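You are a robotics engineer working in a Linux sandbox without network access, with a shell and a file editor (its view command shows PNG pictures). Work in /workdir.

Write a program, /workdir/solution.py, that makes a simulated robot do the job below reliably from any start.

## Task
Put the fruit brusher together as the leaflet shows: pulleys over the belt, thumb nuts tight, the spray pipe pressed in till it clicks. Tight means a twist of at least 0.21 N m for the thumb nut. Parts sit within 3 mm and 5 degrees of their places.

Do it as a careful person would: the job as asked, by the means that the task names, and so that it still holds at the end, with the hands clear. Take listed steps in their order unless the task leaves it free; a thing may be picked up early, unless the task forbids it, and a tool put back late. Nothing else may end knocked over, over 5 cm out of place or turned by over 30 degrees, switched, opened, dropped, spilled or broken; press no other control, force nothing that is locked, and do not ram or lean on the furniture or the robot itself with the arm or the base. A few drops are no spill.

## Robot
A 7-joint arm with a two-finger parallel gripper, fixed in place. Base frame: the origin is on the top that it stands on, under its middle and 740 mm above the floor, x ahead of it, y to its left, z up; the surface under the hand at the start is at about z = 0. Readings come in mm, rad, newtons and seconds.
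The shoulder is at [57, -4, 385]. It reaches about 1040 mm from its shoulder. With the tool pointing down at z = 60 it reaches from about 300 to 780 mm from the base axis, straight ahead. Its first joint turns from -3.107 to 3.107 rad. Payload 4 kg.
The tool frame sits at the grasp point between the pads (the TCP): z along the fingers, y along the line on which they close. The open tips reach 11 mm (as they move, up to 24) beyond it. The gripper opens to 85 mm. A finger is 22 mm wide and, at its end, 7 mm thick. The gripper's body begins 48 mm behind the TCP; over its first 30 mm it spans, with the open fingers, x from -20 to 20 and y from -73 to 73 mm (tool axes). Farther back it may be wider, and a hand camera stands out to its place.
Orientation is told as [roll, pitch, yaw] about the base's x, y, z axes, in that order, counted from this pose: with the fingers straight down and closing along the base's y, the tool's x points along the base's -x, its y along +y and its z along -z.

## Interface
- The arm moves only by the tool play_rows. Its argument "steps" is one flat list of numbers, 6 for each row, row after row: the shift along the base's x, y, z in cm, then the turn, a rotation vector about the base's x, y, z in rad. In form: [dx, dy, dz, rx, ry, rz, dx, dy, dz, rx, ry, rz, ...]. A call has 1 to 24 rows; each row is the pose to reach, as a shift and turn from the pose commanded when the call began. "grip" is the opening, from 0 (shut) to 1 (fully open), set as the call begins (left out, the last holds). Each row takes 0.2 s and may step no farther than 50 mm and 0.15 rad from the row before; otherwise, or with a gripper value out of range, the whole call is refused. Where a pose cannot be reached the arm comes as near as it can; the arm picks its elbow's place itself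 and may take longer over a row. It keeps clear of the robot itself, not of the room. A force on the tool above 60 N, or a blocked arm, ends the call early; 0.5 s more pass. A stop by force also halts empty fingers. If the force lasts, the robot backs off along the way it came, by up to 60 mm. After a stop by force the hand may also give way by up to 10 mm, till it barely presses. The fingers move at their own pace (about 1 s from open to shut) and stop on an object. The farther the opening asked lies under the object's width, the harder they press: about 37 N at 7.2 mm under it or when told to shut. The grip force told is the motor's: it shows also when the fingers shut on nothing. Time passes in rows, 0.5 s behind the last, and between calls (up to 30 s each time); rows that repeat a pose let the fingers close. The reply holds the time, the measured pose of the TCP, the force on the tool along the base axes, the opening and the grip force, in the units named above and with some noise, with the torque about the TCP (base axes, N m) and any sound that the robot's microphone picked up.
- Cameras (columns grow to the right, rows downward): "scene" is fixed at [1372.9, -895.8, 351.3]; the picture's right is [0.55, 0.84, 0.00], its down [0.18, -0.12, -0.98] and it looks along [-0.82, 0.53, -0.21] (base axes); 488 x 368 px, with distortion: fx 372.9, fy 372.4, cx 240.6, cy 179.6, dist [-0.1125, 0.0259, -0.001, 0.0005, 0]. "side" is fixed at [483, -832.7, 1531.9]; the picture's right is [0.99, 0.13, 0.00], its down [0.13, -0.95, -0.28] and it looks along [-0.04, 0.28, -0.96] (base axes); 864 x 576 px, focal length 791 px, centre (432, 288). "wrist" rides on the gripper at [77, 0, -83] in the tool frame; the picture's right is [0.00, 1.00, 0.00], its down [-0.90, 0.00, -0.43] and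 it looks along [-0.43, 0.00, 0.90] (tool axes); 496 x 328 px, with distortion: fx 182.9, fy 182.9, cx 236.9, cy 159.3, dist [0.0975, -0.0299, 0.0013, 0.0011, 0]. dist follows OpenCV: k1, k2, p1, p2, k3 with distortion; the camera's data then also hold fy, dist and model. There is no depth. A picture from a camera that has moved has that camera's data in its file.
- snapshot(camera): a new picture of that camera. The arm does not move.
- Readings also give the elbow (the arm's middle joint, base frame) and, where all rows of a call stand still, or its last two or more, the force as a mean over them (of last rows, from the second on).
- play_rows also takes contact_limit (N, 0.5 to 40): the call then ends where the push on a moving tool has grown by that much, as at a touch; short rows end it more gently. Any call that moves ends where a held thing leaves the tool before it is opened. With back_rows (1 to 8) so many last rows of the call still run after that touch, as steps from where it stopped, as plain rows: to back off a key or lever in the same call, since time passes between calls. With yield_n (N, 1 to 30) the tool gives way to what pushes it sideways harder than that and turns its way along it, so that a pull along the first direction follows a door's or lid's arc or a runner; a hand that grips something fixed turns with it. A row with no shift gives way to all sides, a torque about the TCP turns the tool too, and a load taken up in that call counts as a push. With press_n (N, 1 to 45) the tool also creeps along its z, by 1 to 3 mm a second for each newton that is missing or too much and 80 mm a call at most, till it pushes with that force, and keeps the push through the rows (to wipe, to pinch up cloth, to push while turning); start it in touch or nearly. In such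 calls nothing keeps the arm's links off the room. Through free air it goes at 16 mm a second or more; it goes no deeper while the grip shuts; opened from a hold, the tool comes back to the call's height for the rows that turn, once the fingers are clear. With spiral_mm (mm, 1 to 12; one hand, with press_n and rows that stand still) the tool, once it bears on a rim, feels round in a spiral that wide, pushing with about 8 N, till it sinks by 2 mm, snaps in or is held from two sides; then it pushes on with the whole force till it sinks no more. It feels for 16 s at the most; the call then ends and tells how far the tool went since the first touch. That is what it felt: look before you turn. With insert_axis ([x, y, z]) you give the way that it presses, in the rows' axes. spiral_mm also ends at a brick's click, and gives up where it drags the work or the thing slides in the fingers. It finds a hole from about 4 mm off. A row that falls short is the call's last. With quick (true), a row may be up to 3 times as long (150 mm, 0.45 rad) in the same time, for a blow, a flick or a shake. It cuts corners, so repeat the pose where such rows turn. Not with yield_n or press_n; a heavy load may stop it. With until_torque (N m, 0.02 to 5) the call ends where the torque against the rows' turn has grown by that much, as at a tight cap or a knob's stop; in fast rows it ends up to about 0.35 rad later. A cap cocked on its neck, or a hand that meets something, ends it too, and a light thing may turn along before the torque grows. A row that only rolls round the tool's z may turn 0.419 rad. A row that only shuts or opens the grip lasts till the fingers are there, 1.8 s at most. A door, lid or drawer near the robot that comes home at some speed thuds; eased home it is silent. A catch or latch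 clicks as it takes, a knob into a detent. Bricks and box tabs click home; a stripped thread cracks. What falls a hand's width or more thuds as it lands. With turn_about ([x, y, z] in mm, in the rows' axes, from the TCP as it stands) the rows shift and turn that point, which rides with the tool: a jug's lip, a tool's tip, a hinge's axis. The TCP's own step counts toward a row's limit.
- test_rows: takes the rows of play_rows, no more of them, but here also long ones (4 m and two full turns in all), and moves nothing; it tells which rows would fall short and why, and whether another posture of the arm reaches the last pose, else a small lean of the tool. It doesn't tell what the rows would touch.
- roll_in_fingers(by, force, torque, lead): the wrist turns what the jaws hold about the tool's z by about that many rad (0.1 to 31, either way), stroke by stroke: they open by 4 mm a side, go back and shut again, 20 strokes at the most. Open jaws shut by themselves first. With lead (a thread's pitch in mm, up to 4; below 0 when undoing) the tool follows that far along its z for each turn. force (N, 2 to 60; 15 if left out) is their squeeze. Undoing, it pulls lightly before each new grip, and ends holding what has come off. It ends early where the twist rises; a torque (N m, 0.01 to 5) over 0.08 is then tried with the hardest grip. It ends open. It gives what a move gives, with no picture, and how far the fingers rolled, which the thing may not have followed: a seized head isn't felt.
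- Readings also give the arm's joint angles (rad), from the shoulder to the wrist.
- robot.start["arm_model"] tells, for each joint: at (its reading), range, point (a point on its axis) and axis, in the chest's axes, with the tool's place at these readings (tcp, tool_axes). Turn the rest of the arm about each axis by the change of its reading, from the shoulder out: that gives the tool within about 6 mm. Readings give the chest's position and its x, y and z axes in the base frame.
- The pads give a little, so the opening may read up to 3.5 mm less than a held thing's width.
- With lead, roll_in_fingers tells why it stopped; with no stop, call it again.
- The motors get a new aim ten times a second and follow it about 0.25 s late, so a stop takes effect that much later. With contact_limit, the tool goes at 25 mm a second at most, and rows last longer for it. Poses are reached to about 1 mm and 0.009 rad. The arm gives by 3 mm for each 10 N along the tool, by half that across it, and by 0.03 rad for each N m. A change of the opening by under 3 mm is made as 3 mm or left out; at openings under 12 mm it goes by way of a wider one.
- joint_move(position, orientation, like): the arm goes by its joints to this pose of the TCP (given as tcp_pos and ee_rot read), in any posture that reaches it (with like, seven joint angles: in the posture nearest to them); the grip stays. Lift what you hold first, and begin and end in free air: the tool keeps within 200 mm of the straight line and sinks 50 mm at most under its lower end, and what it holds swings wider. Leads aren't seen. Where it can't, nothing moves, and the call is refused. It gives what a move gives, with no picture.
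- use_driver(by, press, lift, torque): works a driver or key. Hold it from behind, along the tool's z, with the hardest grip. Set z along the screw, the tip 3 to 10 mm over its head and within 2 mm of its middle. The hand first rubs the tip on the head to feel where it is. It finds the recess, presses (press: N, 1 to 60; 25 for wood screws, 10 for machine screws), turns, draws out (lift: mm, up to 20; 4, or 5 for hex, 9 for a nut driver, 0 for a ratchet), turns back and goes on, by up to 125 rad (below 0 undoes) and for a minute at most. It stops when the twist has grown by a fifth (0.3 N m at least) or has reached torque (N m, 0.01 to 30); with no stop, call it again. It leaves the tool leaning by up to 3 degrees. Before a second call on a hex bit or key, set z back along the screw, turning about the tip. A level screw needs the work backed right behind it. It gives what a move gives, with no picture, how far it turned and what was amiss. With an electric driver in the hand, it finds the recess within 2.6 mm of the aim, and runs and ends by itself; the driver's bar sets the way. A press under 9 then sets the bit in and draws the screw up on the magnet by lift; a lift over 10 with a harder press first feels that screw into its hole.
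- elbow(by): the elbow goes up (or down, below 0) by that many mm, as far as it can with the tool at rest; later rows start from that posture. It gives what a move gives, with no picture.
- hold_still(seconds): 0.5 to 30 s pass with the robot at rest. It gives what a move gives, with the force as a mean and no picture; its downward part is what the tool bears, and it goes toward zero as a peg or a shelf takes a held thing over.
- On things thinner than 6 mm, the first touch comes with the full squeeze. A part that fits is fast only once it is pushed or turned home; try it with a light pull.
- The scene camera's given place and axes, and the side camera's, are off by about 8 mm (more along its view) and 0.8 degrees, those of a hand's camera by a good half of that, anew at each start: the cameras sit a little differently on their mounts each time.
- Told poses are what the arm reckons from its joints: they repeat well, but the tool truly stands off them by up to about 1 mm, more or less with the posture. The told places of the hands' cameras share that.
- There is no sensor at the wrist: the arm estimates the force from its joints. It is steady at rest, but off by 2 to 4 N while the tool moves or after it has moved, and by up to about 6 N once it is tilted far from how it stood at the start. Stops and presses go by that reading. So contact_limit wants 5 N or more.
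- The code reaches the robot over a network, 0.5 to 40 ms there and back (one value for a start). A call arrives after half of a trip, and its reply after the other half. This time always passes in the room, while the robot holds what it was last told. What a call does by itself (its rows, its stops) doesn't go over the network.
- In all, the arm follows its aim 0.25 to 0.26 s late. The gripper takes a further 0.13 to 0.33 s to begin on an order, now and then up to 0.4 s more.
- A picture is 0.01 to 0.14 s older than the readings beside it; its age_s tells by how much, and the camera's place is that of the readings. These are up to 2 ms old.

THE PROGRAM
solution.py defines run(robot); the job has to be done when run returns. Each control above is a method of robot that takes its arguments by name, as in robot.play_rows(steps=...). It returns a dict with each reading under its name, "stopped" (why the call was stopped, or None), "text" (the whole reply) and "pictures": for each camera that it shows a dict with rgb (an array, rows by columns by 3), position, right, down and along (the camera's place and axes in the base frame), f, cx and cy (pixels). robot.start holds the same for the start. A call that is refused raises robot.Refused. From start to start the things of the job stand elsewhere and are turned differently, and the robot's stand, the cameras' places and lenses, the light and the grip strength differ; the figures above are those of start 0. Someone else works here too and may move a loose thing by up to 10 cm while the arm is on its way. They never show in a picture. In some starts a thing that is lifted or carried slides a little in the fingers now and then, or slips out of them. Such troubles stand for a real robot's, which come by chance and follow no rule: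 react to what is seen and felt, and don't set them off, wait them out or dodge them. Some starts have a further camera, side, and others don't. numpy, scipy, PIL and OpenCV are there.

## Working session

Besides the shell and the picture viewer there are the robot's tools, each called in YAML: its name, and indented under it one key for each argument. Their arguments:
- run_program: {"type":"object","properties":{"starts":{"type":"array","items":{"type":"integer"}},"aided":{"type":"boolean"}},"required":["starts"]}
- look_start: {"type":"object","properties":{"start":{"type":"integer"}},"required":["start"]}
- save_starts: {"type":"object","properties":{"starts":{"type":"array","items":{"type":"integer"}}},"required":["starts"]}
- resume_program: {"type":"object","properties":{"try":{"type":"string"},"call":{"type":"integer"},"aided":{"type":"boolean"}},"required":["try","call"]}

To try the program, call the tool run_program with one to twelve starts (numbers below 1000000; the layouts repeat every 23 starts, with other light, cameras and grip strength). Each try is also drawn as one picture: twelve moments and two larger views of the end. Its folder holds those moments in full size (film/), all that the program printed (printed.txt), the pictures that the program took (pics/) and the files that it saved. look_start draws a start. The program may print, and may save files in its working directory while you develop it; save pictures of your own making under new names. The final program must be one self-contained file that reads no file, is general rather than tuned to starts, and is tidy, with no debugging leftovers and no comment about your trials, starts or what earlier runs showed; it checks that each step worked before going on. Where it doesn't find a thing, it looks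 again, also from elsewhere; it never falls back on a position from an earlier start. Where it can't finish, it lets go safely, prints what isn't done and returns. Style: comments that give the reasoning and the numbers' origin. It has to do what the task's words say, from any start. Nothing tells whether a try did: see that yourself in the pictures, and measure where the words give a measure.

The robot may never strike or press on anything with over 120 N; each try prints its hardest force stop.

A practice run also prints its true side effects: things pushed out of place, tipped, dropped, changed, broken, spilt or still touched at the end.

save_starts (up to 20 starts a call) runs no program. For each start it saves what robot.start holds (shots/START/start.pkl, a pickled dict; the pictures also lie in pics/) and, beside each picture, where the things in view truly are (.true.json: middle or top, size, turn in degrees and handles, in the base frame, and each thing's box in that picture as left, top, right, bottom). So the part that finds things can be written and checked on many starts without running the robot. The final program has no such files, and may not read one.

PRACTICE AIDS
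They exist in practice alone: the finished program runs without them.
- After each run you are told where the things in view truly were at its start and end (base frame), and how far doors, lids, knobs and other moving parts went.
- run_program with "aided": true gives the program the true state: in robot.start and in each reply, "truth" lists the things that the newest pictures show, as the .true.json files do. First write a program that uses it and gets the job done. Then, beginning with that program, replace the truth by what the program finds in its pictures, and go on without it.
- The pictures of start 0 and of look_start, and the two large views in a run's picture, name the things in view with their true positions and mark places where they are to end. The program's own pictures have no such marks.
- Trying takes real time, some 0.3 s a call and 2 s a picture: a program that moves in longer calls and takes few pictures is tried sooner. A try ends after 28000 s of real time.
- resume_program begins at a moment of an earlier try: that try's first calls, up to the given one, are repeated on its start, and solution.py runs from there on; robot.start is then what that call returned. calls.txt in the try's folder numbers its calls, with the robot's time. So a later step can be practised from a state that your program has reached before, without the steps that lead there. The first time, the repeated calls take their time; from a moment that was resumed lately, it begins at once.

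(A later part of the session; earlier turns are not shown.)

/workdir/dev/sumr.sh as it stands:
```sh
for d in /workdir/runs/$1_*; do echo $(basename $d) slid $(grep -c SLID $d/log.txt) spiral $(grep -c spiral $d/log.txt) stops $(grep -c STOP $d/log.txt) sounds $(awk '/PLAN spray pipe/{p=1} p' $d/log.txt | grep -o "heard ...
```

run_program:
  starts: [1380,1381,1382,1383,1384,1385,1386,1387,1388,1389,1390,1391]

```text
start 1380: the program ran to its end; ended at 970 s after 361 calls; force stops 0; side effects: none; picture: runs/054_start1380/film.png
truly, at the start (base frame, mm): bearing block middle [647.0, -196.0, 15.0], turned 0.0 degrees; bearing block middle [663.0, -290.0, 15.0], turned 92.0 degrees; bearing block middle [943.0, -180.0, 15.0], turned 85.0 degrees; bearing block middle [539.0, -172.0, 15.0], turned 97.0 degrees; bearing block middle [685.0, -474.0, 15.0], turned -48.0 degrees; bearing block middle [810.0, -343.0, 15.0], turned 80.0 degrees; bearing block middle [617.0, -149.0, 15.0], turned -167.0 degrees; bearing block middle [622.0, -443.0, 15.0], turned -168.0 degrees; brush roller middle [163.0, -314.0, 33.0], turned -12.0 degrees; brush roller middle [11.0, -282.0, 33.0], turned -12.0 degrees; sponge roller middle [240.0, -330.0, 33.0], turned -12.0 degrees; sponge roller middle [87.0, -298.0, 33.0], turned -12.0 degrees; clamp bar middle [460.0, -524.0, 8.0], turned -175.0 degrees; clamp bar middle [741.0, -528.0, 8.0], turned 177.0 degrees; thumb nut middle [33.0, -490.0, 12.0], turned -55.0 degrees; thumb nut middle [251.0, -564.0, 12.0], turned -53.0 degrees
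truly, at the end (base frame, mm): bearing block middle [431.0, -250.0, 60.0], turned 0.0 degrees; bearing block middle [373.0, -250.0, 60.0], turned 180.0 degrees; bearing block middle [373.0, -421.0, 60.0], turned 180.0 degrees; bearing block middle [547.0, -250.0, 60.0], turned -180.0 degrees; bearing block middle [489.0, -420.0, 60.0], turned 0.0 degrees; bearing block middle [431.0, -420.0, 60.0], turned 0.0 degrees; bearing block middle [489.0, -250.0, 60.0], turned 180.0 degrees; bearing block middle [547.0, -420.0, 60.0], turned 180.0 degrees; brush roller middle [374.0, -325.0, 65.0], turned 0.0 degrees; brush roller middle [431.0, -325.0, 65.0], turned 0.0 degrees; sponge roller middle [489.0, -325.0, 65.0], turned 0.0 degrees; sponge roller middle [547.0, -325.0, 65.0], turned 0.0 degrees; clamp bar middle [459.0, -250.0, 83.0], turned -180.0 degrees; clamp bar middle [460.0, -420.0, 83.0], turned -180.0 degrees; thumb nut middle [460.0, -420.0, 102.0], turned -57.0 degrees; thumb nut middle [460.0, -250.0, 102.0], turned -63.0 degrees
The fruit brusher is put together.

start 1381: the program ran to its end; ended at 946 s after 331 calls; force stops 0; side effects: none; picture: runs/054_start1381/film.png
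truly, at the start (base frame, mm): bearing block middle [583.0, 310.0, 15.0], turned -65.0 degrees; bearing block middle [671.0, 10.0, 15.0], turned -152.0 degrees; bearing block middle [790.0, 19.0, 15.0], turned 159.0 degrees; bearing block middle [723.0, 326.0, 15.0], turned -125.0 degrees; bearing block middle [805.0, 200.0, 15.0], turned -176.0 degrees; bearing block middle [707.0, 173.0, 15.0], turned 138.0 degrees; bearing block middle [664.0, 390.0, 15.0], turned 57.0 degrees; bearing block middle [667.0, 315.0, 15.0], turned 166.0 degrees; brush roller middle [336.0, -128.0, 33.0], turned 50.0 degrees; brush roller middle [236.0, -248.0, 33.0], turned 50.0 degrees; sponge roller middle [385.0, -68.0, 33.0], turned 50.0 degrees; sponge roller middle [286.0, -188.0, 33.0], turned 50.0 degrees; clamp bar middle [665.0, -57.0, 8.0], turned 47.0 degrees; clamp bar middle [858.0, 160.0, 8.0], turned -133.0 degrees; thumb nut middle [759.0, -34.0, 12.0], turned 32.0 degrees; thumb nut middle [512.0, -217.0, 12.0], turned -168.0 degrees
truly, at the end (base frame, mm): bearing block middle [564.0, 210.0, 60.0], turned -135.0 degrees; bearing block middle [560.0, -33.0, 60.0], turned 45.0 degrees; bearing block middle [684.0, 90.0, 60.0], turned -135.0 degrees; bearing block middle [643.0, 48.0, 60.0], turned -135.0 degrees; bearing block middle [601.0, 7.0, 60.0], turned -135.0 degrees; bearing block middle [523.0, 169.0, 60.0], turned -135.0 degrees; bearing block middle [440.0, 88.0, 60.0], turned 45.0 degrees; bearing block middle [482.0, 128.0, 60.0], turned -136.0 degrees; brush roller middle [493.0, 34.0, 65.0], turned 45.0 degrees; brush roller middle [534.0, 75.0, 65.0], turned 45.0 degrees; sponge roller middle [575.0, 116.0, 65.0], turned 45.0 degrees; sponge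 roller middle [617.0, 158.0, 65.0], turned 45.0 degrees; clamp bar middle [502.0, 149.0, 83.0], turned 45.0 degrees; clamp bar middle [621.0, 28.0, 83.0], turned -135.0 degrees; thumb nut middle [502.0, 148.0, 102.0], turned -6.0 degrees; thumb nut middle [622.0, 28.0, 102.0], turned 174.0 degrees
The fruit brusher is put together.

start 1382: the program ran to its end; ended at 963 s after 353 calls; force stops 0; side effects: none; picture: runs/054_start1382/film.png
truly, at the start (base frame, mm): bearing block middle [584.0, 306.0, 15.0], turned 98.0 degrees; bearing block middle [537.0, 268.0, 15.0], turned -74.0 degrees; bearing block middle [515.0, 329.0, 15.0], turned -150.0 degrees; bearing block middle [659.0, 189.0, 15.0], turned 111.0 degrees; bearing block middle [852.0, 430.0, 15.0], turned 17.0 degrees; bearing block middle [815.0, 172.0, 15.0], turned -60.0 degrees; bearing block middle [372.0, 193.0, 15.0], turned -88.0 degrees; bearing block middle [620.0, 240.0, 15.0], turned 27.0 degrees; brush roller middle [324.0, -174.0, 33.0], turned 43.0 degrees; brush roller middle [211.0, -280.0, 33.0], turned 43.0 degrees; sponge roller middle [381.0, -120.0, 33.0], turned 43.0 degrees; sponge roller middle [268.0, -227.0, 33.0], turned 43.0 degrees; clamp bar middle [643.0, -13.0, 8.0], turned -124.0 degrees; clamp bar middle [719.0, 304.0, 8.0], turned -42.0 degrees; thumb nut middle [226.0, 29.0, 12.0], turned -55.0 degrees; thumb nut middle [525.0, -120.0, 12.0], turned 178.0 degrees
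truly, at the end (base frame, mm): bearing block middle [370.0, 87.0, 60.0], turned 45.0 degrees; bearing block middle [452.0, 169.0, 60.0], turned -135.0 degrees; bearing block middle [411.0, 128.0, 60.0], turned -135.0 degrees; bearing block middle [572.0, 49.0, 60.0], turned -135.0 degrees; bearing block middle [490.0, -33.0, 60.0], turned 45.0 degrees; bearing block middle [531.0, 8.0, 60.0], turned -135.0 degrees; bearing block middle [493.0, 210.0, 60.0], turned -135.0 degrees; bearing block middle [613.0, 90.0, 60.0], turned 45.0 degrees; brush roller middle [422.0, 35.0, 65.0], turned 45.0 degrees; brush roller middle [464.0, 76.0, 65.0], turned 45.0 degrees; sponge roller middle [546.0, 158.0, 65.0], turned 45.0 degrees; sponge roller middle [505.0, 116.0, 65.0], turned 45.0 degrees; clamp bar middle [431.0, 149.0, 83.0], turned -135.0 degrees; clamp bar middle [551.0, 28.0, 83.0], turned 45.0 degrees; thumb nut middle [431.0, 148.0, 102.0], turned -65.0 degrees; thumb nut middle [552.0, 28.0, 102.0], turned 176.0 degrees
The fruit brusher is put together.

start 1383: the program ran to its end; ended at 921 s after 302 calls; force stops 0; side effects: none; picture: runs/054_start1383/film.png
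truly, at the start (base frame, mm): bearing block middle [497.0, 273.0, 15.0], turned 65.0 degrees; bearing block middle [648.0, 206.0, 15.0], turned -19.0 degrees; bearing block middle [735.0, 232.0, 15.0], turned -16.0 degrees; bearing block middle [596.0, -110.0, 15.0], turned -99.0 degrees; bearing block middle [582.0, 349.0, 15.0], turned -116.0 degrees; bearing block middle [600.0, 273.0, 15.0], turned 20.0 degrees; bearing block middle [743.0, 172.0, 15.0], turned 138.0 degrees; bearing block middle [644.0, 103.0, 15.0], turned 170.0 degrees; brush roller middle [219.0, -182.0, 33.0], turned 63.0 degrees; brush roller middle [148.0, -320.0, 33.0], turned 63.0 degrees; sponge roller middle [255.0, -113.0, 33.0], turned 63.0 degrees; sponge roller middle [183.0, -251.0, 33.0], turned 63.0 degrees; clamp bar middle [668.0, -128.0, 8.0], turned -139.0 degrees; clamp bar middle [761.0, 78.0, 8.0], turned 43.0 degrees; thumb nut middle [339.0, 145.0, 12.0], turned 172.0 degrees; thumb nut middle [483.0, -256.0, 12.0], turned -63.0 degrees
truly, at the end (base frame, mm): bearing block middle [492.0, 139.0, 60.0], turned 45.0 degrees; bearing block middle [614.0, 19.0, 60.0], turned 45.0 degrees; bearing block middle [490.0, -104.0, 60.0], turned 45.0 degrees; bearing block middle [452.0, 98.0, 60.0], turned 45.0 degrees; bearing block middle [572.0, -22.0, 60.0], turned -135.0 degrees; bearing block middle [369.0, 16.0, 60.0], turned 45.0 degrees; bearing block middle [531.0, -63.0, 60.0], turned -135.0 degrees; bearing block middle [410.0, 57.0, 60.0], turned -135.0 degrees; brush roller middle [424.0, -38.0, 65.0], turned 45.0 degrees; brush roller middle [463.0, 4.0, 65.0], turned 45.0 degrees; sponge roller middle [504.0, 45.0, 65.0], turned 45.0 degrees; sponge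 roller middle [546.0, 86.0, 65.0], turned 45.0 degrees; clamp bar middle [432.0, 77.0, 83.0], turned -135.0 degrees; clamp bar middle [552.0, -43.0, 83.0], turned 45.0 degrees; thumb nut middle [552.0, -43.0, 102.0], turned 132.0 degrees; thumb nut middle [431.0, 78.0, 102.0], turned -50.0 degrees
The fruit brusher is put together.

start 1384: the program ran to its end; ended at 918 s after 328 calls; force stops 0; side effects: none; picture: runs/054_start1384/film.png
truly, at the start (base frame, mm): bearing block middle [634.0, 285.0, 15.0], turned 119.0 degrees; bearing block middle [780.0, 224.0, 15.0], turned -152.0 degrees; bearing block middle [715.0, 284.0, 15.0], turned 18.0 degrees; bearing block middle [720.0, 17.0, 15.0], turned 54.0 degrees; bearing block middle [439.0, 297.0, 15.0], turned 131.0 degrees; bearing block middle [851.0, 144.0, 15.0], turned 110.0 degrees; bearing block middle [681.0, 229.0, 15.0], turned 153.0 degrees; bearing block middle [603.0, 326.0, 15.0], turned 75.0 degrees; brush roller middle [283.0, -113.0, 33.0], turned 51.0 degrees; brush roller middle [184.0, -234.0, 33.0], turned 51.0 degrees; sponge roller middle [333.0, -53.0, 33.0], turned 51.0 degrees; sponge roller middle [233.0, -174.0, 33.0], turned 51.0 degrees; clamp bar middle [542.0, -65.0, 8.0], turned -136.0 degrees; clamp bar middle [743.0, 116.0, 8.0], turned 43.0 degrees; thumb nut middle [520.0, -175.0, 12.0], turned 130.0 degrees; thumb nut middle [411.0, -214.0, 12.0], turned 55.0 degrees
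truly, at the end (base frame, mm): bearing block middle [410.0, 128.0, 60.0], turned -135.0 degrees; bearing block middle [531.0, 8.0, 60.0], turned -135.0 degrees; bearing block middle [573.0, 48.0, 60.0], turned 45.0 degrees; bearing block middle [369.0, 87.0, 60.0], turned 45.0 degrees; bearing block middle [493.0, 210.0, 60.0], turned -135.0 degrees; bearing block middle [490.0, -33.0, 60.0], turned -135.0 degrees; bearing block middle [613.0, 90.0, 60.0], turned -135.0 degrees; bearing block middle [452.0, 169.0, 60.0], turned 46.0 degrees; brush roller middle [423.0, 34.0, 65.0], turned 45.0 degrees; brush roller middle [463.0, 76.0, 65.0], turned 45.0 degrees; sponge roller middle [546.0, 157.0, 65.0], turned 45.0 degrees; sponge roller middle [506.0, 115.0, 65.0], turned 45.0 degrees; clamp bar middle [551.0, 28.0, 83.0], turned -135.0 degrees; clamp bar middle [432.0, 149.0, 83.0], turned 45.0 degrees; thumb nut middle [431.0, 148.0, 102.0], turned 120.0 degrees; thumb nut middle [552.0, 28.0, 102.0], turned 43.0 degrees
The fruit brusher is put together.

start 1385: the program ran to its end; ended at 890 s after 311 calls; force stops 0; side effects: none; picture: runs/054_start1385/film.png
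truly, at the start (base frame, mm): bearing block middle [637.0, 149.0, 15.0], turned -139.0 degrees; bearing block middle [694.0, 82.0, 15.0], turned -34.0 degrees; bearing block middle [831.0, 47.0, 15.0], turned 44.0 degrees; bearing block middle [780.0, 229.0, 15.0], turned 114.0 degrees; bearing block middle [655.0, 216.0, 15.0], turned 159.0 degrees; bearing block middle [661.0, -138.0, 15.0], turned -150.0 degrees; bearing block middle [424.0, 172.0, 15.0], turned -14.0 degrees; bearing block middle [563.0, 279.0, 15.0], turned 52.0 degrees; brush roller middle [226.0, -149.0, 33.0], turned 34.0 degrees; brush roller middle [96.0, -236.0, 33.0], turned 34.0 degrees; sponge roller middle [291.0, -106.0, 33.0], turned 34.0 degrees; sponge roller middle [161.0, -192.0, 33.0], turned 34.0 degrees; clamp bar middle [594.0, -127.0, 8.0], turned 47.0 degrees; clamp bar middle [771.0, 64.0, 8.0], turned 46.0 degrees; thumb nut middle [296.0, -366.0, 12.0], turned -16.0 degrees; thumb nut middle [421.0, -260.0, 12.0], turned 161.0 degrees
truly, at the end (base frame, mm): bearing block middle [411.0, 58.0, 60.0], turned -135.0 degrees; bearing block middle [572.0, -22.0, 60.0], turned 45.0 degrees; bearing block middle [531.0, -63.0, 60.0], turned 45.0 degrees; bearing block middle [490.0, -104.0, 60.0], turned -135.0 degrees; bearing block middle [613.0, 19.0, 60.0], turned -135.0 degrees; bearing block middle [370.0, 17.0, 60.0], turned -135.0 degrees; bearing block middle [492.0, 139.0, 60.0], turned 45.0 degrees; bearing block middle [452.0, 98.0, 60.0], turned 45.0 degrees; brush roller middle [464.0, 5.0, 65.0], turned 45.0 degrees; brush roller middle [423.0, -37.0, 65.0], turned 45.0 degrees; sponge roller middle [505.0, 46.0, 65.0], turned 45.0 degrees; sponge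 roller middle [546.0, 86.0, 65.0], turned 45.0 degrees; clamp bar middle [432.0, 77.0, 83.0], turned 45.0 degrees; clamp bar middle [552.0, -43.0, 83.0], turned 45.0 degrees; thumb nut middle [552.0, -43.0, 102.0], turned -6.0 degrees; thumb nut middle [431.0, 78.0, 102.0], turned 174.0 degrees
The fruit brusher is put together.

start 1386: the program ran to its end; ended at 944 s after 319 calls; force stops 0; side effects: none; picture: runs/054_start1386/film.png
truly, at the start (base frame, mm): bearing block middle [893.0, 312.0, 15.0], turned 138.0 degrees; bearing block middle [708.0, 58.0, 15.0], turned -76.0 degrees; bearing block middle [777.0, 36.0, 15.0], turned -110.0 degrees; bearing block middle [751.0, -9.0, 15.0], turned -159.0 degrees; bearing block middle [638.0, -38.0, 15.0], turned -43.0 degrees; bearing block middle [423.0, 205.0, 15.0], turned -80.0 degrees; bearing block middle [618.0, 131.0, 15.0], turned -114.0 degrees; bearing block middle [607.0, 185.0, 15.0], turned 132.0 degrees; brush roller middle [197.0, -158.0, 33.0], turned 40.0 degrees; brush roller middle [77.0, -258.0, 33.0], turned 40.0 degrees; sponge roller middle [257.0, -107.0, 33.0], turned 40.0 degrees; sponge roller middle [137.0, -208.0, 33.0], turned 40.0 degrees; clamp bar middle [498.0, -174.0, 8.0], turned 44.0 degrees; clamp bar middle [892.0, 140.0, 8.0], turned -127.0 degrees; thumb nut middle [615.0, -167.0, 12.0], turned -1.0 degrees; thumb nut middle [361.0, -229.0, 12.0], turned -60.0 degrees
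truly, at the end (base frame, mm): bearing block middle [490.0, -104.0, 60.0], turned 45.0 degrees; bearing block middle [613.0, 19.0, 60.0], turned 46.0 degrees; bearing block middle [531.0, -63.0, 60.0], turned -134.0 degrees; bearing block middle [572.0, -22.0, 60.0], turned -135.0 degrees; bearing block middle [370.0, 16.0, 60.0], turned 45.0 degrees; bearing block middle [493.0, 140.0, 60.0], turned -135.0 degrees; bearing block middle [452.0, 98.0, 60.0], turned -135.0 degrees; bearing block middle [410.0, 57.0, 60.0], turned -134.0 degrees; brush roller middle [424.0, -37.0, 65.0], turned 45.0 degrees; brush roller middle [464.0, 4.0, 65.0], turned 46.0 degrees; sponge roller middle [546.0, 86.0, 65.0], turned 45.0 degrees; sponge roller middle [505.0, 45.0, 65.0], turned 45.0 degrees; clamp bar middle [432.0, 77.0, 83.0], turned -135.0 degrees; clamp bar middle [552.0, -44.0, 83.0], turned -135.0 degrees; thumb nut middle [431.0, 78.0, 102.0], turned -4.0 degrees; thumb nut middle [552.0, -43.0, 102.0], turned -49.0 degrees
The fruit brusher is put together.

start 1387: the program ran to its end; ended at 963 s after 349 calls; force stops 0; side effects: none; picture: runs/054_start1387/film.png
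truly, at the start (base frame, mm): bearing block middle [735.0, 220.0, 15.0], turned -176.0 degrees; bearing block middle [775.0, 33.0, 15.0], turned 157.0 degrees; bearing block middle [655.0, 368.0, 15.0], turned 15.0 degrees; bearing block middle [503.0, 380.0, 15.0], turned 58.0 degrees; bearing block middle [717.0, 471.0, 15.0], turned -26.0 degrees; bearing block middle [729.0, 374.0, 15.0], turned 168.0 degrees; bearing block middle [426.0, 276.0, 15.0], turned 143.0 degrees; bearing block middle [630.0, 297.0, 15.0], turned 109.0 degrees; brush roller middle [379.0, -93.0, 33.0], turned 40.0 degrees; brush roller middle [260.0, -194.0, 33.0], turned 40.0 degrees; sponge roller middle [438.0, -43.0, 33.0], turned 40.0 degrees; sponge roller middle [320.0, -144.0, 33.0], turned 40.0 degrees; clamp bar middle [637.0, 27.0, 8.0], turned 48.0 degrees; clamp bar middle [848.0, 181.0, 8.0], turned 32.0 degrees; thumb nut middle [394.0, -289.0, 12.0], turned 78.0 degrees; thumb nut middle [546.0, -162.0, 12.0], turned 171.0 degrees
truly, at the end (base frame, mm): bearing block middle [684.0, 160.0, 60.0], turned -135.0 degrees; bearing block middle [643.0, 119.0, 60.0], turned -136.0 degrees; bearing block middle [440.0, 158.0, 60.0], turned 45.0 degrees; bearing block middle [523.0, 240.0, 60.0], turned 45.0 degrees; bearing block middle [560.0, 37.0, 60.0], turned -135.0 degrees; bearing block middle [602.0, 78.0, 60.0], turned -135.0 degrees; bearing block middle [564.0, 281.0, 60.0], turned -135.0 degrees; bearing block middle [482.0, 198.0, 60.0], turned 44.0 degrees; brush roller middle [494.0, 103.0, 65.0], turned 45.0 degrees; brush roller middle [535.0, 146.0, 65.0], turned 45.0 degrees; sponge roller middle [576.0, 187.0, 65.0], turned 44.0 degrees; sponge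 roller middle [617.0, 228.0, 65.0], turned 45.0 degrees; clamp bar middle [503.0, 219.0, 83.0], turned 45.0 degrees; clamp bar middle [622.0, 98.0, 83.0], turned 45.0 degrees; thumb nut middle [622.0, 99.0, 102.0], turned 84.0 degrees; thumb nut middle [502.0, 219.0, 102.0], turned -139.0 degrees
The fruit brusher is put together.

start 1388: the program ran to its end; ended at 936 s after 331 calls; force stops 0; side effects: none; picture: runs/054_start1388/film.png
truly, at the start (base frame, mm): bearing block middle [591.0, 201.0, 15.0], turned 175.0 degrees; bearing block middle [592.0, 285.0, 15.0], turned -107.0 degrees; bearing block middle [834.0, 47.0, 15.0], turned 56.0 degrees; bearing block middle [692.0, 0.0, 15.0], turned 88.0 degrees; bearing block middle [635.0, 225.0, 15.0], turned 150.0 degrees; bearing block middle [601.0, 360.0, 15.0], turned 113.0 degrees; bearing block middle [459.0, 211.0, 15.0], turned 154.0 degrees; bearing block middle [945.0, 225.0, 15.0], turned -77.0 degrees; brush roller middle [247.0, -184.0, 33.0], turned 56.0 degrees; brush roller middle [159.0, -313.0, 33.0], turned 56.0 degrees; sponge roller middle [290.0, -119.0, 33.0], turned 56.0 degrees; sponge roller middle [203.0, -248.0, 33.0], turned 56.0 degrees; clamp bar middle [584.0, -112.0, 8.0], turned 57.0 degrees; clamp bar middle [733.0, 143.0, 8.0], turned -10.0 degrees; thumb nut middle [391.0, -283.0, 12.0], turned -175.0 degrees; thumb nut middle [695.0, -112.0, 12.0], turned 64.0 degrees
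truly, at the end (base frame, mm): bearing block middle [452.0, 99.0, 60.0], turned -135.0 degrees; bearing block middle [411.0, 57.0, 60.0], turned -135.0 degrees; bearing block middle [531.0, -64.0, 60.0], turned 45.0 degrees; bearing block middle [613.0, 20.0, 60.0], turned 45.0 degrees; bearing block middle [370.0, 16.0, 60.0], turned -135.0 degrees; bearing block middle [573.0, -22.0, 60.0], turned 45.0 degrees; bearing block middle [493.0, 140.0, 60.0], turned -135.0 degrees; bearing block middle [490.0, -104.0, 60.0], turned -135.0 degrees; brush roller middle [423.0, -38.0, 65.0], turned -135.0 degrees; brush roller middle [465.0, 3.0, 65.0], turned 45.0 degrees; sponge roller middle [505.0, 46.0, 65.0], turned 45.0 degrees; sponge roller middle [546.0, 86.0, 65.0], turned 45.0 degrees; clamp bar middle [431.0, 78.0, 83.0], turned 45.0 degrees; clamp bar middle [551.0, -43.0, 83.0], turned 45.0 degrees; thumb nut middle [552.0, -43.0, 102.0], turned -139.0 degrees; thumb nut middle [431.0, 78.0, 102.0], turned 41.0 degrees
The fruit brusher is put together.

start 1389: the program ran to its end; ended at 906 s after 312 calls; force stops 0; side effects: none; picture: runs/054_start1389/film.png
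truly, at the start (base frame, mm): bearing block middle [412.0, 434.0, 15.0], turned -180.0 degrees; bearing block middle [168.0, 317.0, 15.0], turned -97.0 degrees; bearing block middle [-87.0, 421.0, 15.0], turned -147.0 degrees; bearing block middle [221.0, 339.0, 15.0], turned 159.0 degrees; bearing block middle [219.0, 206.0, 15.0], turned -114.0 degrees; bearing block middle [223.0, 149.0, 15.0], turned 178.0 degrees; bearing block middle [124.0, 333.0, 15.0], turned 117.0 degrees; bearing block middle [55.0, 328.0, 15.0], turned -47.0 degrees; brush roller middle [706.0, 265.0, 33.0], turned -165.0 degrees; brush roller middle [857.0, 305.0, 33.0], turned -165.0 degrees; sponge roller middle [630.0, 245.0, 33.0], turned -165.0 degrees; sponge roller middle [781.0, 285.0, 33.0], turned -165.0 degrees; clamp bar middle [490.0, 526.0, 8.0], turned 4.0 degrees; clamp bar middle [196.0, 487.0, 8.0], turned -173.0 degrees; thumb nut middle [427.0, 106.0, 12.0], turned -161.0 degrees; thumb nut middle [587.0, 454.0, 12.0], turned -56.0 degrees
truly, at the end (base frame, mm): bearing block middle [361.0, 370.0, 60.0], turned -180.0 degrees; bearing block middle [361.0, 200.0, 60.0], turned 180.0 degrees; bearing block middle [419.0, 370.0, 60.0], turned 0.0 degrees; bearing block middle [478.0, 370.0, 60.0], turned 179.0 degrees; bearing block middle [303.0, 370.0, 60.0], turned 0.0 degrees; bearing block middle [477.0, 200.0, 60.0], turned 179.0 degrees; bearing block middle [303.0, 200.0, 60.0], turned 0.0 degrees; bearing block middle [419.0, 200.0, 60.0], turned -180.0 degrees; brush roller middle [419.0, 275.0, 65.0], turned -180.0 degrees; brush roller middle [477.0, 274.0, 65.0], turned 180.0 degrees; sponge roller middle [361.0, 274.0, 65.0], turned -180.0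 degrees; sponge roller middle [302.0, 275.0, 65.0], turned -180.0 degrees; clamp bar middle [390.0, 370.0, 83.0], turned 0.0 degrees; clamp bar middle [390.0, 200.0, 83.0], turned 180.0 degrees; thumb nut middle [390.0, 370.0, 102.0], turned -142.0 degrees; thumb nut middle [390.0, 200.0, 102.0], turned -94.0 degrees
The fruit brusher is put together.

start 1390: the program ran to its end; ended at 956 s after 338 calls; force stops 0; side effects: none; picture: runs/054_start1390/film.png
truly, at the start (base frame, mm): bearing block middle [666.0, 276.0, 15.0], turned 87.0 degrees; bearing block middle [542.0, 286.0, 15.0], turned 26.0 degrees; bearing block middle [696.0, 356.0, 15.0], turned -83.0 degrees; bearing block middle [940.0, 147.0, 15.0], turned 54.0 degrees; bearing block middle [823.0, 275.0, 15.0], turned -179.0 degrees; bearing block middle [686.0, 228.0, 15.0], turned -91.0 degrees; bearing block middle [623.0, 322.0, 15.0], turned 3.0 degrees; bearing block middle [431.0, 199.0, 15.0], turned 107.0 degrees; brush roller middle [328.0, -101.0, 33.0], turned 36.0 degrees; brush roller middle [202.0, -194.0, 33.0], turned 36.0 degrees; sponge roller middle [391.0, -55.0, 33.0], turned 36.0 degrees; sponge roller middle [265.0, -148.0, 33.0], turned 36.0 degrees; clamp bar middle [683.0, -41.0, 8.0], turned 50.0 degrees; clamp bar middle [792.0, 110.0, 8.0], turned 140.0 degrees; thumb nut middle [526.0, -143.0, 12.0], turned -71.0 degrees; thumb nut middle [462.0, -196.0, 12.0], turned 4.0 degrees
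truly, at the end (base frame, mm): bearing block middle [440.0, 87.0, 60.0], turned 45.0 degrees; bearing block middle [523.0, 169.0, 60.0], turned 45.0 degrees; bearing block middle [642.0, 49.0, 60.0], turned -135.0 degrees; bearing block middle [561.0, -34.0, 60.0], turned 45.0 degrees; bearing block middle [602.0, 7.0, 60.0], turned -135.0 degrees; bearing block middle [684.0, 90.0, 60.0], turned -135.0 degrees; bearing block middle [481.0, 128.0, 60.0], turned 45.0 degrees; bearing block middle [564.0, 210.0, 60.0], turned -135.0 degrees; brush roller middle [533.0, 75.0, 65.0], turned 45.0 degrees; brush roller middle [493.0, 34.0, 65.0], turned 45.0 degrees; sponge roller middle [575.0, 116.0, 65.0], turned 45.0 degrees; sponge roller middle [616.0, 158.0, 65.0], turned 45.0 degrees; clamp bar middle [502.0, 148.0, 83.0], turned 45.0 degrees; clamp bar middle [622.0, 29.0, 83.0], turned -135.0 degrees; thumb nut middle [502.0, 148.0, 102.0], turned -100.0 degrees; thumb nut middle [622.0, 28.0, 102.0], turned 0.0 degrees
The fruit brusher is put together.

start 1391: the program ran to its end; ended at 991 s after 343 calls; force stops 0; side effects: none; picture: runs/054_start1391/film.png
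truly, at the start (base frame, mm): bearing block middle [763.0, -142.0, 15.0], turned 60.0 degrees; bearing block middle [600.0, -145.0, 15.0], turned 112.0 degrees; bearing block middle [794.0, -279.0, 15.0], turned -99.0 degrees; bearing block middle [734.0, -365.0, 15.0], turned -5.0 degrees; bearing block middle [701.0, -217.0, 15.0], turned 135.0 degrees; bearing block middle [584.0, -81.0, 15.0], turned 155.0 degrees; bearing block middle [716.0, -81.0, 15.0], turned -135.0 degrees; bearing block middle [481.0, -88.0, 15.0], turned -154.0 degrees; brush roller middle [173.0, -238.0, 33.0], turned 5.0 degrees; brush roller middle [17.0, -251.0, 33.0], turned 5.0 degrees; sponge roller middle [250.0, -231.0, 33.0], turned 5.0 degrees; sponge roller middle [95.0, -244.0, 33.0], turned 5.0 degrees; clamp bar middle [450.0, -392.0, 8.0], turned 15.0 degrees; clamp bar middle [687.0, -464.0, 8.0], turned 7.0 degrees; thumb nut middle [483.0, -476.0, 12.0], turned -6.0 degrees; thumb nut middle [84.0, -405.0, 12.0], turned 149.0 degrees
truly, at the end (base frame, mm): bearing block middle [547.0, -321.0, 60.0], turned 0.0 degrees; bearing block middle [431.0, -320.0, 60.0], turned 180.0 degrees; bearing block middle [373.0, -320.0, 60.0], turned 0.0 degrees; bearing block middle [489.0, -320.0, 60.0], turned 1.0 degrees; bearing block middle [373.0, -150.0, 60.0], turned 180.0 degrees; bearing block middle [489.0, -150.0, 60.0], turned -179.0 degrees; bearing block middle [431.0, -151.0, 60.0], turned 180.0 degrees; bearing block middle [547.0, -150.0, 60.0], turned -180.0 degrees; brush roller middle [431.0, -225.0, 65.0], turned 0.0 degrees; brush roller middle [373.0, -224.0, 65.0], turned 0.0 degrees; sponge roller middle [546.0, -224.0, 65.0], turned 0.0 degrees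; sponge roller middle [489.0, -226.0, 65.0], turned 0.0 degrees; clamp bar middle [460.0, -150.0, 83.0], turned 0.0 degrees; clamp bar middle [460.0, -319.0, 83.0], turned 0.0 degrees; thumb nut middle [460.0, -150.0, 102.0], turned -5.0 degrees; thumb nut middle [460.0, -320.0, 102.0], turned 159.0 degrees
The fruit brusher is put together.
```

```bash
cd /workdir; sh dev/sumr.sh 054
```

```text
054_start1380 slid 2 spiral 1 stops 1 sounds 15 21 27 snap 25
054_start1381 slid 2 spiral 2 stops 2 sounds 15 snap 21
226s c142 v37 SETBACK stopped in row 16: the held thing left the tool; the commanded pose is now the measured 
442s c253 v61 SETBACK stopped in row 11: the held thing left the tool; the commanded pose is now the measured 
054_start1382 slid 4 spiral 0 stops 0 sounds snap 15
054_start1383 slid 0 spiral 1 stops 1 sounds snap 15
70s c44 v17 SETBACK the fingers missed a bearing block
054_start1384 slid 0 spiral 1 stops 1 sounds snap 15
054_start1385 slid 1 spiral 2 stops 2 sounds 15 21 snap 27
054_start1386 slid 0 spiral 2 stops 2 sounds snap 15
054_start1387 slid 1 spiral 4 stops 4 sounds snap 15
474s c275 v65 SETBACK stopped in row 7: the held thing left the tool; the commanded pose is now the measured o
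054_start1388 slid 2 spiral 1 stops 1 sounds snap 15
283s c167 v43 SETBACK stopped in row 9: the held thing left the tool; the commanded pose is now the measured o
451s c252 v61 SETBACK stopped in row 3: the held thing left the tool; the commanded pose is now the measured o
054_start1389 slid 0 spiral 1 stops 1 sounds 15 snap 21
054_start1390 slid 4 spiral 1 stops 1 sounds 15 21 27 snap 25
80s c54 v22 SETBACK the fingers missed a bearing block
054_start1391 slid 0 spiral 1 stops 1 sounds snap 15
231s c147 v39 SETBACK stopped in row 9: the held thing left the tool; the commanded pose is now the measured o
278s c174 v45 SETBACK stopped in row 5: the held thing left the tool; the commanded pose is now the measured o
359s c201 v51 SETBACK stopped in row 7: the held thing left the tool; the commanded pose is now the measured o
```

```bash
cd /workdir; ls; wc -l src/*.py; grep -n "note(" src/*.py | wc -l; cat dev/build.py
```

```text
dev
mont.py
pics
runs
shots
solution.py
src
start0
v
   203 src/a_geometry.py
   253 src/b_arm.py
   240 src/c_camera.py
   331 src/d_shapes.py
   325 src/e_finding.py
   303 src/f_planning.py
   271 src/g_workshop.py
   636 src/h_job.py
  2562 total
16
import sys,glob
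src=''.join(open(f).read() for f in sorted(glob.glob('/workdir/src/*.py')))
open('/workdir/dev/S.py','w').write(src)
for extra in sys.argv[1:]: src+='\n\n'+open(f'/workdir/dev/{extra}.py').read()
open('/workdir/solution.py','w').write(src)
```

```bash
cd /workdir; cat src/a_geometry.py src/b_arm.py
```

```text
"""Put the fruit brusher together as its leaflet shows.

Everything is found with the hand camera: colour gives a rough place, and a fit of
the thing's edges gives its pose.  The frame is screwed down and its shape is known,
so it also serves to calibrate the camera's mount.  Each part is looked at again just
before it is gripped, measured in the fingers against the frame just before it goes
in, and looked at once more after it is let go.

Units are mm, rad, N and N m.  Poses are 4 x 4 matrices in the base frame.  The sizes
of the parts and of the hand were measured in close-up pictures.
"""
import contextlib
import functools
import itertools
import math

import cv2
import numpy as np
from scipy.spatial.transform import Rotation

X, Y, Z = np.eye(3)
DEG = math.pi / 180


class Setback(Exception):
    """An attempt failed in a way that a new look and a new attempt may mend."""


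class Dropped(Setback):
    """The part has left the fingers."""


class NoWay(Setback):
    """No free path was found, and nothing has moved."""


class GiveUp(Exception):
    """The job cannot go on."""


# ---------------------------------------------------------------------------- geometry

def unit(v):
    v = np.asarray(v, float)
    return v / np.linalg.norm(v, axis=-1, keepdims=True)


def wrap(angle, period=2 * math.pi):
    return (angle + period / 2) % period - period / 2


def rot(vector):
    return cv2.Rodrigues(np.asarray(vector, float))[0]


def rotvec(matrix):
    return Rotation.from_matrix(matrix[:3, :3]).as_rotvec()


def arc(a, b):
    """The least turn that takes the direction a to the direction b."""
    axis = np.cross(a, b)
    sine = np.linalg.norm(axis)
    return rot(axis * math.atan2(sine, a @ b) / max(sine, 1e-9))


def pose(position=(0, 0, 0), axes=np.eye(3)):
    result = np.eye(4)
    result[:3, :3], result[:3, 3] = axes, position
    return result


def shift(x, y, z):
    return pose((x, y, z))


def turn(axis, angle):
    return pose(axes=rot(axis * angle))


def upright(x, y, z, yaw):
    return pose((x, y, z), rot(Z * yaw))


def inverse(a):
    return pose(-a[:3, 3] @ a[:3, :3], a[:3, :3].T)


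def apply(a, points):
    return np.asarray(points, float) @ a[:3, :3].T + a[:3, 3]


def orthonormal(axes):
    u, _, v = np.linalg.svd(axes)
    return u @ v


def yaw_of(a):
    return math.atan2(a[1, 0], a[0, 0])


def apart(a, b):
    """Distance and angle between two poses."""
    cosine = (np.sum(a[:3, :3] * b[:3, :3]) - 1) / 2
    return np.linalg.norm(a[:3, 3] - b[:3, 3]), math.acos(np.clip(cosine, -1, 1))


def within(a, b, distance, angle):
    return all(np.less(apart(a, b), (distance, angle)))


def straight(a, b, step=45.0, step_angle=0.14):
    """Poses on the straight way from a (left out) to b."""
    distance, angle = apart(a, b)
    count = max(1, math.ceil(max(distance / step, angle / step_angle)))
    way, twist = b[:3, 3] - a[:3, 3], rotvec(b @ inverse(a))
    return [pose(a[:3, 3] + way * t, rot(twist * t) @ a[:3, :3])
            for t in np.arange(1, count + 1) / count]


def box(xs, ys, zs):
    """A solid as (pose, half sizes, is it round): a box between these bounds."""
    bounds = np.array([xs, ys, zs], float)
    return pose(bounds.mean(1)), np.ptp(bounds, axis=1) / 2, False


def rod(a, b, radius):
    """A solid cylinder from a to b."""
    a, b = np.array(a, float), np.array(b, float)
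    along = unit(b - a)
    across = unit(np.cross(along, X if abs(along[0]) < 0.9 else Y))
    axes = np.column_stack([across, np.cross(along, across), along])
    return pose((a + b) / 2, axes), np.array([radius, radius, np.linalg.norm(b - a) / 2]), True


def moved(a, solids):
    return [(a @ place, half, is_round) for place, half, is_round in solids]


def skin(solids, step):
    """Points on the surfaces of the solids, at most about `step` apart."""
    result = []
    for place, half, is_round in solids:
        ticks = [np.linspace(-h, h, math.ceil(2 * h / step) + 1) for h in half]
        points = np.array(list(itertools.product(*ticks)))
        points = points[(np.abs(points) > half - 1e-6).any(1)]
        if is_round:
            radius = np.hypot(points[:, 0], points[:, 1])
            points[:, :2] *= np.minimum(1, half[0] / np.maximum(radius, 1e-6))[:, None]
        result.append(apply(place, points))
    return np.concatenate(result)


class Solids:
    """Many boxes and cylinders, for tests of clearance and of what hides what."""

    def __init__(self, solids):
        self.centre = np.array([s[0][:3, 3] for s in solids])
        self.axes = np.array([s[0][:3, :3] for s in solids])
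        self.half = np.array([s[1] for s in solids])
        self.round = np.array([s[2] for s in solids])
        self.extent = np.einsum("mij,mj->mi", np.abs(self.axes), self.half)

    def near(self, low, high):
        return np.flatnonzero(((self.centre + self.extent > low)
                               & (self.centre - self.extent < high)).all(1))

    def clearance(self, points, most=25.0):
        """Least distance of the points from the solids: below 0 inside, `most` at most."""
        least = most
        for i in self.near(points.min(0) - most, points.max(0) + most):
            out = np.abs((points - self.centre[i]) @ self.axes[i])
            if self.round[i]:
                out[:, 0] = np.hypot(out[:, 0], out[:, 1])
                out[:, 1] = 0
            out -= self.half[i]
            worst = np.maximum(np.maximum(out[:, 0], out[:, 1]), out[:, 2])
            if worst.min() < 0:
                least = min(least, worst.min())
            elif worst.min() < least:
                least = min(least, np.linalg.norm(np.maximum(out[worst < least], 0), axis=1).min())
        return least

    def hide(self, points, eye, shrink=0.4):
        """Which points the solids hide from the eye.  Shrunk, they spare their own edges."""
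        hidden = np.zeros(len(points), bool)
        if len(points) == 0:
            return hidden
        for i in self.near(np.minimum(points.min(0), eye), np.maximum(points.max(0), eye)):
            origin = (eye - self.centre[i]) @ self.axes[i]
            ray = (points - eye) @ self.axes[i] + 1e-9
            half = self.half[i] - shrink
            a, b = (-half - origin) / ray, (half - origin) / ray
            enter, leave = np.minimum(a, b), np.maximum(a, b)
            if self.round[i]:
                square = (ray[:, :2] ** 2).sum(1)
                middle = -(ray[:, :2] @ origin[:2]) / square
                spread = middle ** 2 - (origin[:2] @ origin[:2] - half[0] ** 2) / square
                spread = np.sqrt(np.maximum(spread, 0))
                enter[:, :2], leave[:, :2] = (middle - spread)[:, None], (middle + spread)[:, None]
            enter, leave = enter.max(1), leave.min(1)
            hidden |= (leave > np.maximum(enter, 0)) & (enter < 1)
        return hidden


# --------------------------------------------------------------------------- the robot

DOWN = np.diag([-1.0, 1.0, -1.0])  # the tool's axes when roll, pitch and yaw are 0
OPEN = 85.0                        # the widest opening
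SHOULDER = np.array([60.0, 0.0, 385.0])
WRIST = 309.5                      # from the TCP back to the middle of the wrist
ARM_SPAN = 730.0                   # upper arm 421 plus forearm 314, short of dead straight
EASY_POSTURE = np.array([0.0, 0.5, 0.0, 1.4, 0.0, 1.2, 0.0])  # elbow up, wrist unwound

# The robot's own stand: foot, plate, the arm's column, and a pole with its flange.
STAND = [rod((0, 0, 0), (0, 0, 68), 110), box((-91, 122), (-132, 217), (67, 103)),
         rod((60, 0, 100), (60, 0, 430), 48), rod((-50, 167, 100), (-50, 167, 1300), 28),
         rod((-50, 167, 100), (-50, 167, 118), 46)]


def finger_tip(opening):
    """How far the tips reach beyond the TCP: they swing on links 57.5 long."""
    return math.sqrt(57.5 ** 2 - (opening / 2 - 5.7) ** 2) - 33.0


def finger_solids(opening):
    """Both fingers in the tool's frame: pad, its backing, and the widening knuckle."""
    tip, inner = finger_tip(opening), opening / 2
    layers = [(11, 0, 7, 0, 37), (8, 7, 11, 6, 37), (14, 0, 22, 37, 47), (19.5, 0, 31, 47, 60)]
    return [box((-x, x), (side * (inner + near), side * (inner + far)), (tip - low, tip - high))
            for x, near, far, low, high in layers for side in (-1, 1)]


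def body_solids(opening):
    """The rest of the hand: links, palm, barrel, camera, its counterpart, wrist module."""
    outer = min(opening / 2 + 40, 73)
    links = [box((-20, 20), (side * opening / 2, side * outer), (finger_tip(opening) - 60, -56))
             for side in (-1, 1)]
    return links + [box((-20, 20), (-40, 40), (-48, -56)), box((-20, 20), (-69, 69), (-56, -93)),
                    rod((0, 0, -93), (0, 0, -250), 40), box((66, 99), (-15, 15), (-118, -79)),
                    box((-58, -36), (-22, 22), (-121, -82)), box((30, 78), (-48, 48), (-170, -137))]


@functools.lru_cache(maxsize=None)
def hand_points(opening):
    """Points on the hand, close enough on the fingers that no pin fits between them."""
    return np.concatenate([skin(finger_solids(opening), 6), skin(body_solids(opening), 11)])


def polar(tool):
    """A tool pose as bearing, radius and height about the first joint, twist and lean.

    The twist is 0 with the camera on the outer side, where the last joint is near 0.
    """
    x, y, z = tool[:3, 3] - SHOULDER * [1, 1, 0]
    bearing = math.atan2(y, x)
    axes = rot(Z * -bearing) @ tool[:3, :3]
    lean = np.cross(-Z, axes[:, 2])
    sine = np.linalg.norm(lean)
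    lean *= math.atan2(sine, -axes[2, 2]) / max(sine, 1e-9)
    return np.array([bearing, math.hypot(x, y), z, yaw_of(rot(-lean) @ axes), lean[0], lean[1]])


def from_polar(values):
    bearing, radius, z, twist, lean_x, lean_y = values
    axes = rot(Z * bearing) @ rot([lean_x, lean_y, 0]) @ rot(Z * (twist + math.pi)) @ DOWN
    return pose((SHOULDER[0] + radius * math.cos(bearing), radius * math.sin(bearing), z), axes)


def raised(tool, height):
    return shift(0, 0, height) @ tool


def backed(tool, distance):
    return tool @ shift(0, 0, -distance)


def wrist_span(tool):
    return np.linalg.norm(tool[:3, 3] - WRIST * tool[:3, 2] - SHOULDER)


class Kinematics:
    """Foresees the joint angles along a path, and with them where the arm's links go."""

    def __init__(self, start):
        model = start["arm_model"]
        chest = pose(start["chest position"], np.array(start["chest axes"]).T)
        self.at = np.array(model["at"])
        self.low, self.high = np.array(model["range"]).T + [[0.06], [-0.06]]
        self.points = apply(chest, model["point"])
        self.axes = unit(model["axis"]) @ chest[:3, :3].T
        self.tool = chest @ pose(model["tcp"], orthonormal(np.array(model["tool_axes"]).T))

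    def forward(self, joints):
        """The tool's pose, and each joint's point and axis."""
        matrix, offset = np.eye(3), np.zeros(3)
        points, axes = np.empty((7, 3)), np.empty((7, 3))
        for i, change in enumerate(joints - self.at):
            points[i], axes[i] = matrix @ self.points[i] + offset, matrix @ self.axes[i]
            matrix = matrix @ rot(self.axes[i] * change)
            offset = points[i] - matrix @ self.points[i]
        return pose(offset, matrix) @ self.tool, points, axes

    def solve(self, joints, goal):
        """The joints at a nearby pose, moved as little as may be, as the arm does; or None."""
        for _ in range(10):
            tool, points, axes = self.forward(joints)
            error = np.r_[(goal[:3, 3] - tool[:3, 3]) / 1000,
                          cv2.Rodrigues(goal[:3, :3] @ tool[:3, :3].T)[0].ravel()]
            if np.abs(error).max() < 0.001:
                return joints
            jacobian = np.r_[np.cross(axes, tool[:3, 3] - points).T / 1000, axes.T]
            for _ in range(2):  # the second time without the joints that would pass their ends
                step = jacobian.T @ np.linalg.solve(jacobian @ jacobian.T + 1e-5 * np.eye(6), error)
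                stuck = (((joints <= self.low) & (step < 0)) | ((joints >= self.high) & (step > 0)))
                if not stuck.any():
                    break
                jacobian[:, stuck] = 0
            step *= min(1, 0.3 / max(np.abs(step).max(), 1e-9))
            joints = np.clip(joints + step, self.low, self.high)
        return None

    def link_points(self, joints):
        """Middles of balls (radius LINK_RADIUS) that cover the upper arm, forearm and wrist."""
        _, points, _ = self.forward(joints)
        shoulder, elbow, wrist, flange = points[[1, 3, 5, 6]]
        return np.r_[np.linspace(shoulder, elbow, 12)[4:], np.linspace(elbow, wrist, 9),
                     np.linspace(wrist, flange, 6)[:2]]


LINK_RADIUS = 50.0
BACK = 55.0  # the hand looks at a part from this far back along its fingers


class Arm:
    """Moves the robot and keeps count of its commanded pose, which the rows start from."""

    def __init__(self, robot):
        self.robot = robot
        self.kinematics = Kinematics(robot.start)
        self.heard = ""
        self.read(robot.start)
        self.aim = self.tool

    def read(self, reply):
        self.reply = reply
        axes = Rotation.from_euler("xyz", reply["ee_rot"]).as_matrix() @ DOWN
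        self.tool = pose(reply["tcp_pos"], axes)
        self.joints = np.array(reply["joint angles"], float)
        self.width = reply["grip_width"]
        self.heard += "".join(line for line in reply["text"].splitlines() if "heard" in line)

    def play(self, path, **options):
        """Run the poses as rows.  Gives why the call stopped, or None."""
        for first in range(0, len(path), 24):
            rows = path[first:first + 24]
            steps = [np.r_[(row[:3, 3] - self.aim[:3, 3]) / 10, rotvec(row @ inverse(self.aim))]
                     for row in rows]
            self.read(self.robot.play_rows(steps=np.ravel(steps).tolist(), **options))
            why = self.reply["stopped"]
            if not why and "out of reach" in self.reply["text"]:
                why = "out of reach"
            if why:
                self.aim = self.tool
                if "left the tool" in why:
                    raise Dropped(why)
                return why
            self.aim = rows[-1]
        return None

    def follow(self, path):
        """Go along a path through free air and come to rest at its end."""
        why = self.play(path + path[-1:])
        if why:
            raise Setback(why)
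        # In free air the tool rests within 1 mm of its aim.  A little more is an error of count.
        if not within(self.tool, self.aim, 8, 0.04):
            self.relax()
            raise Setback("something holds the hand back")
        if not within(self.tool, self.aim, 1.5, 0.015):
            self.aim = self.tool

    def go(self, goal, step=45.0):
        self.follow(straight(self.aim, goal, step))

    def back_off(self):
        """Draw the hand back along its fingers, gently at first, and as far as the arm allows."""
        with contextlib.suppress(Setback):
            self.follow([backed(self.aim, distance) for distance in (8, 16, 25, 40, BACK)])

    def feel(self, path, force):
        """Go slowly along a path; True if a touch of that force ended it early."""
        why = self.play(path + path[-1:], contact_limit=force)
        if why and "force on the tool" not in why:
            raise Setback(why)
        return bool(why)

    def press(self, force, **options):
        """Push straight down with this force for a moment."""
        self.play([self.aim] * 4, press_n=force, insert_axis=[0, 0, -1], **options)
        self.relax()

    def relax(self):
        """Take the load off the tool: a stop at the lightest touch puts the aim where it is."""
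        self.feel([raised(self.aim, -depth) for depth in (1, 2)], 0.5)
        self.aim = self.tool

    def grip(self, opening):
        self.play([self.aim], grip=opening / OPEN)

    def roll(self, angle, **options):
        """Turn what is between the fingers, stroke by stroke.  True if its twist stopped that."""
        self.read(self.robot.roll_in_fingers(by=angle, **options))
        self.aim = self.tool
        return "twist" in (self.reply["stopped"] or "")

    def ease_posture(self):
        """Bring the elbow up and the joints away from their ends, with the tool high and free."""
        like = EASY_POSTURE + np.eye(7)[0] * polar(self.aim)[0]
        like[6] = self.twist()
        angles = Rotation.from_matrix(self.aim[:3, :3] @ DOWN).as_euler("xyz")
        try:
            self.read(self.robot.joint_move(position=self.aim[:3, 3].tolist(),
                                            orientation=angles.tolist(), like=like.tolist()))
        except self.robot.Refused as refusal:
            raise Setback(str(refusal))
        self.aim = self.tool

    def twist(self):
        return unwound_twist(self.aim, self.joints)


def unwound_twist(tool, joints):
    """The polar twist, counted on past half a turn on the side where the last joint is."""
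    return joints[6] + wrap(polar(tool)[3] - joints[6])


def swing(start, joints, goal, rise, bulge):
    """A path round the first joint from start to goal, `rise` higher and `bulge` farther out."""
    a, b = polar(start), polar(goal)
    a[3] = unwound_twist(start, joints)
    t = np.linspace(0, 1, 81)
    values = a + t[:, None] * (b - a)
    if rise:
        # Up, over at one height, and down.
        values[:, 1] += bulge
        values[:, 2] = max(a[2], b[2]) + rise
    dense = [from_polar(v) for v in values]
    if rise:
        dense = straight(start, dense[0], 9) + dense + straight(dense[-1], goal, 9)
    path, last = [], start
    for here, then in zip(dense, dense[1:] + [None]):
        if then is None or not within(last, then, 47, 0.145):
            path.append(here)
            last = here
    return path
```

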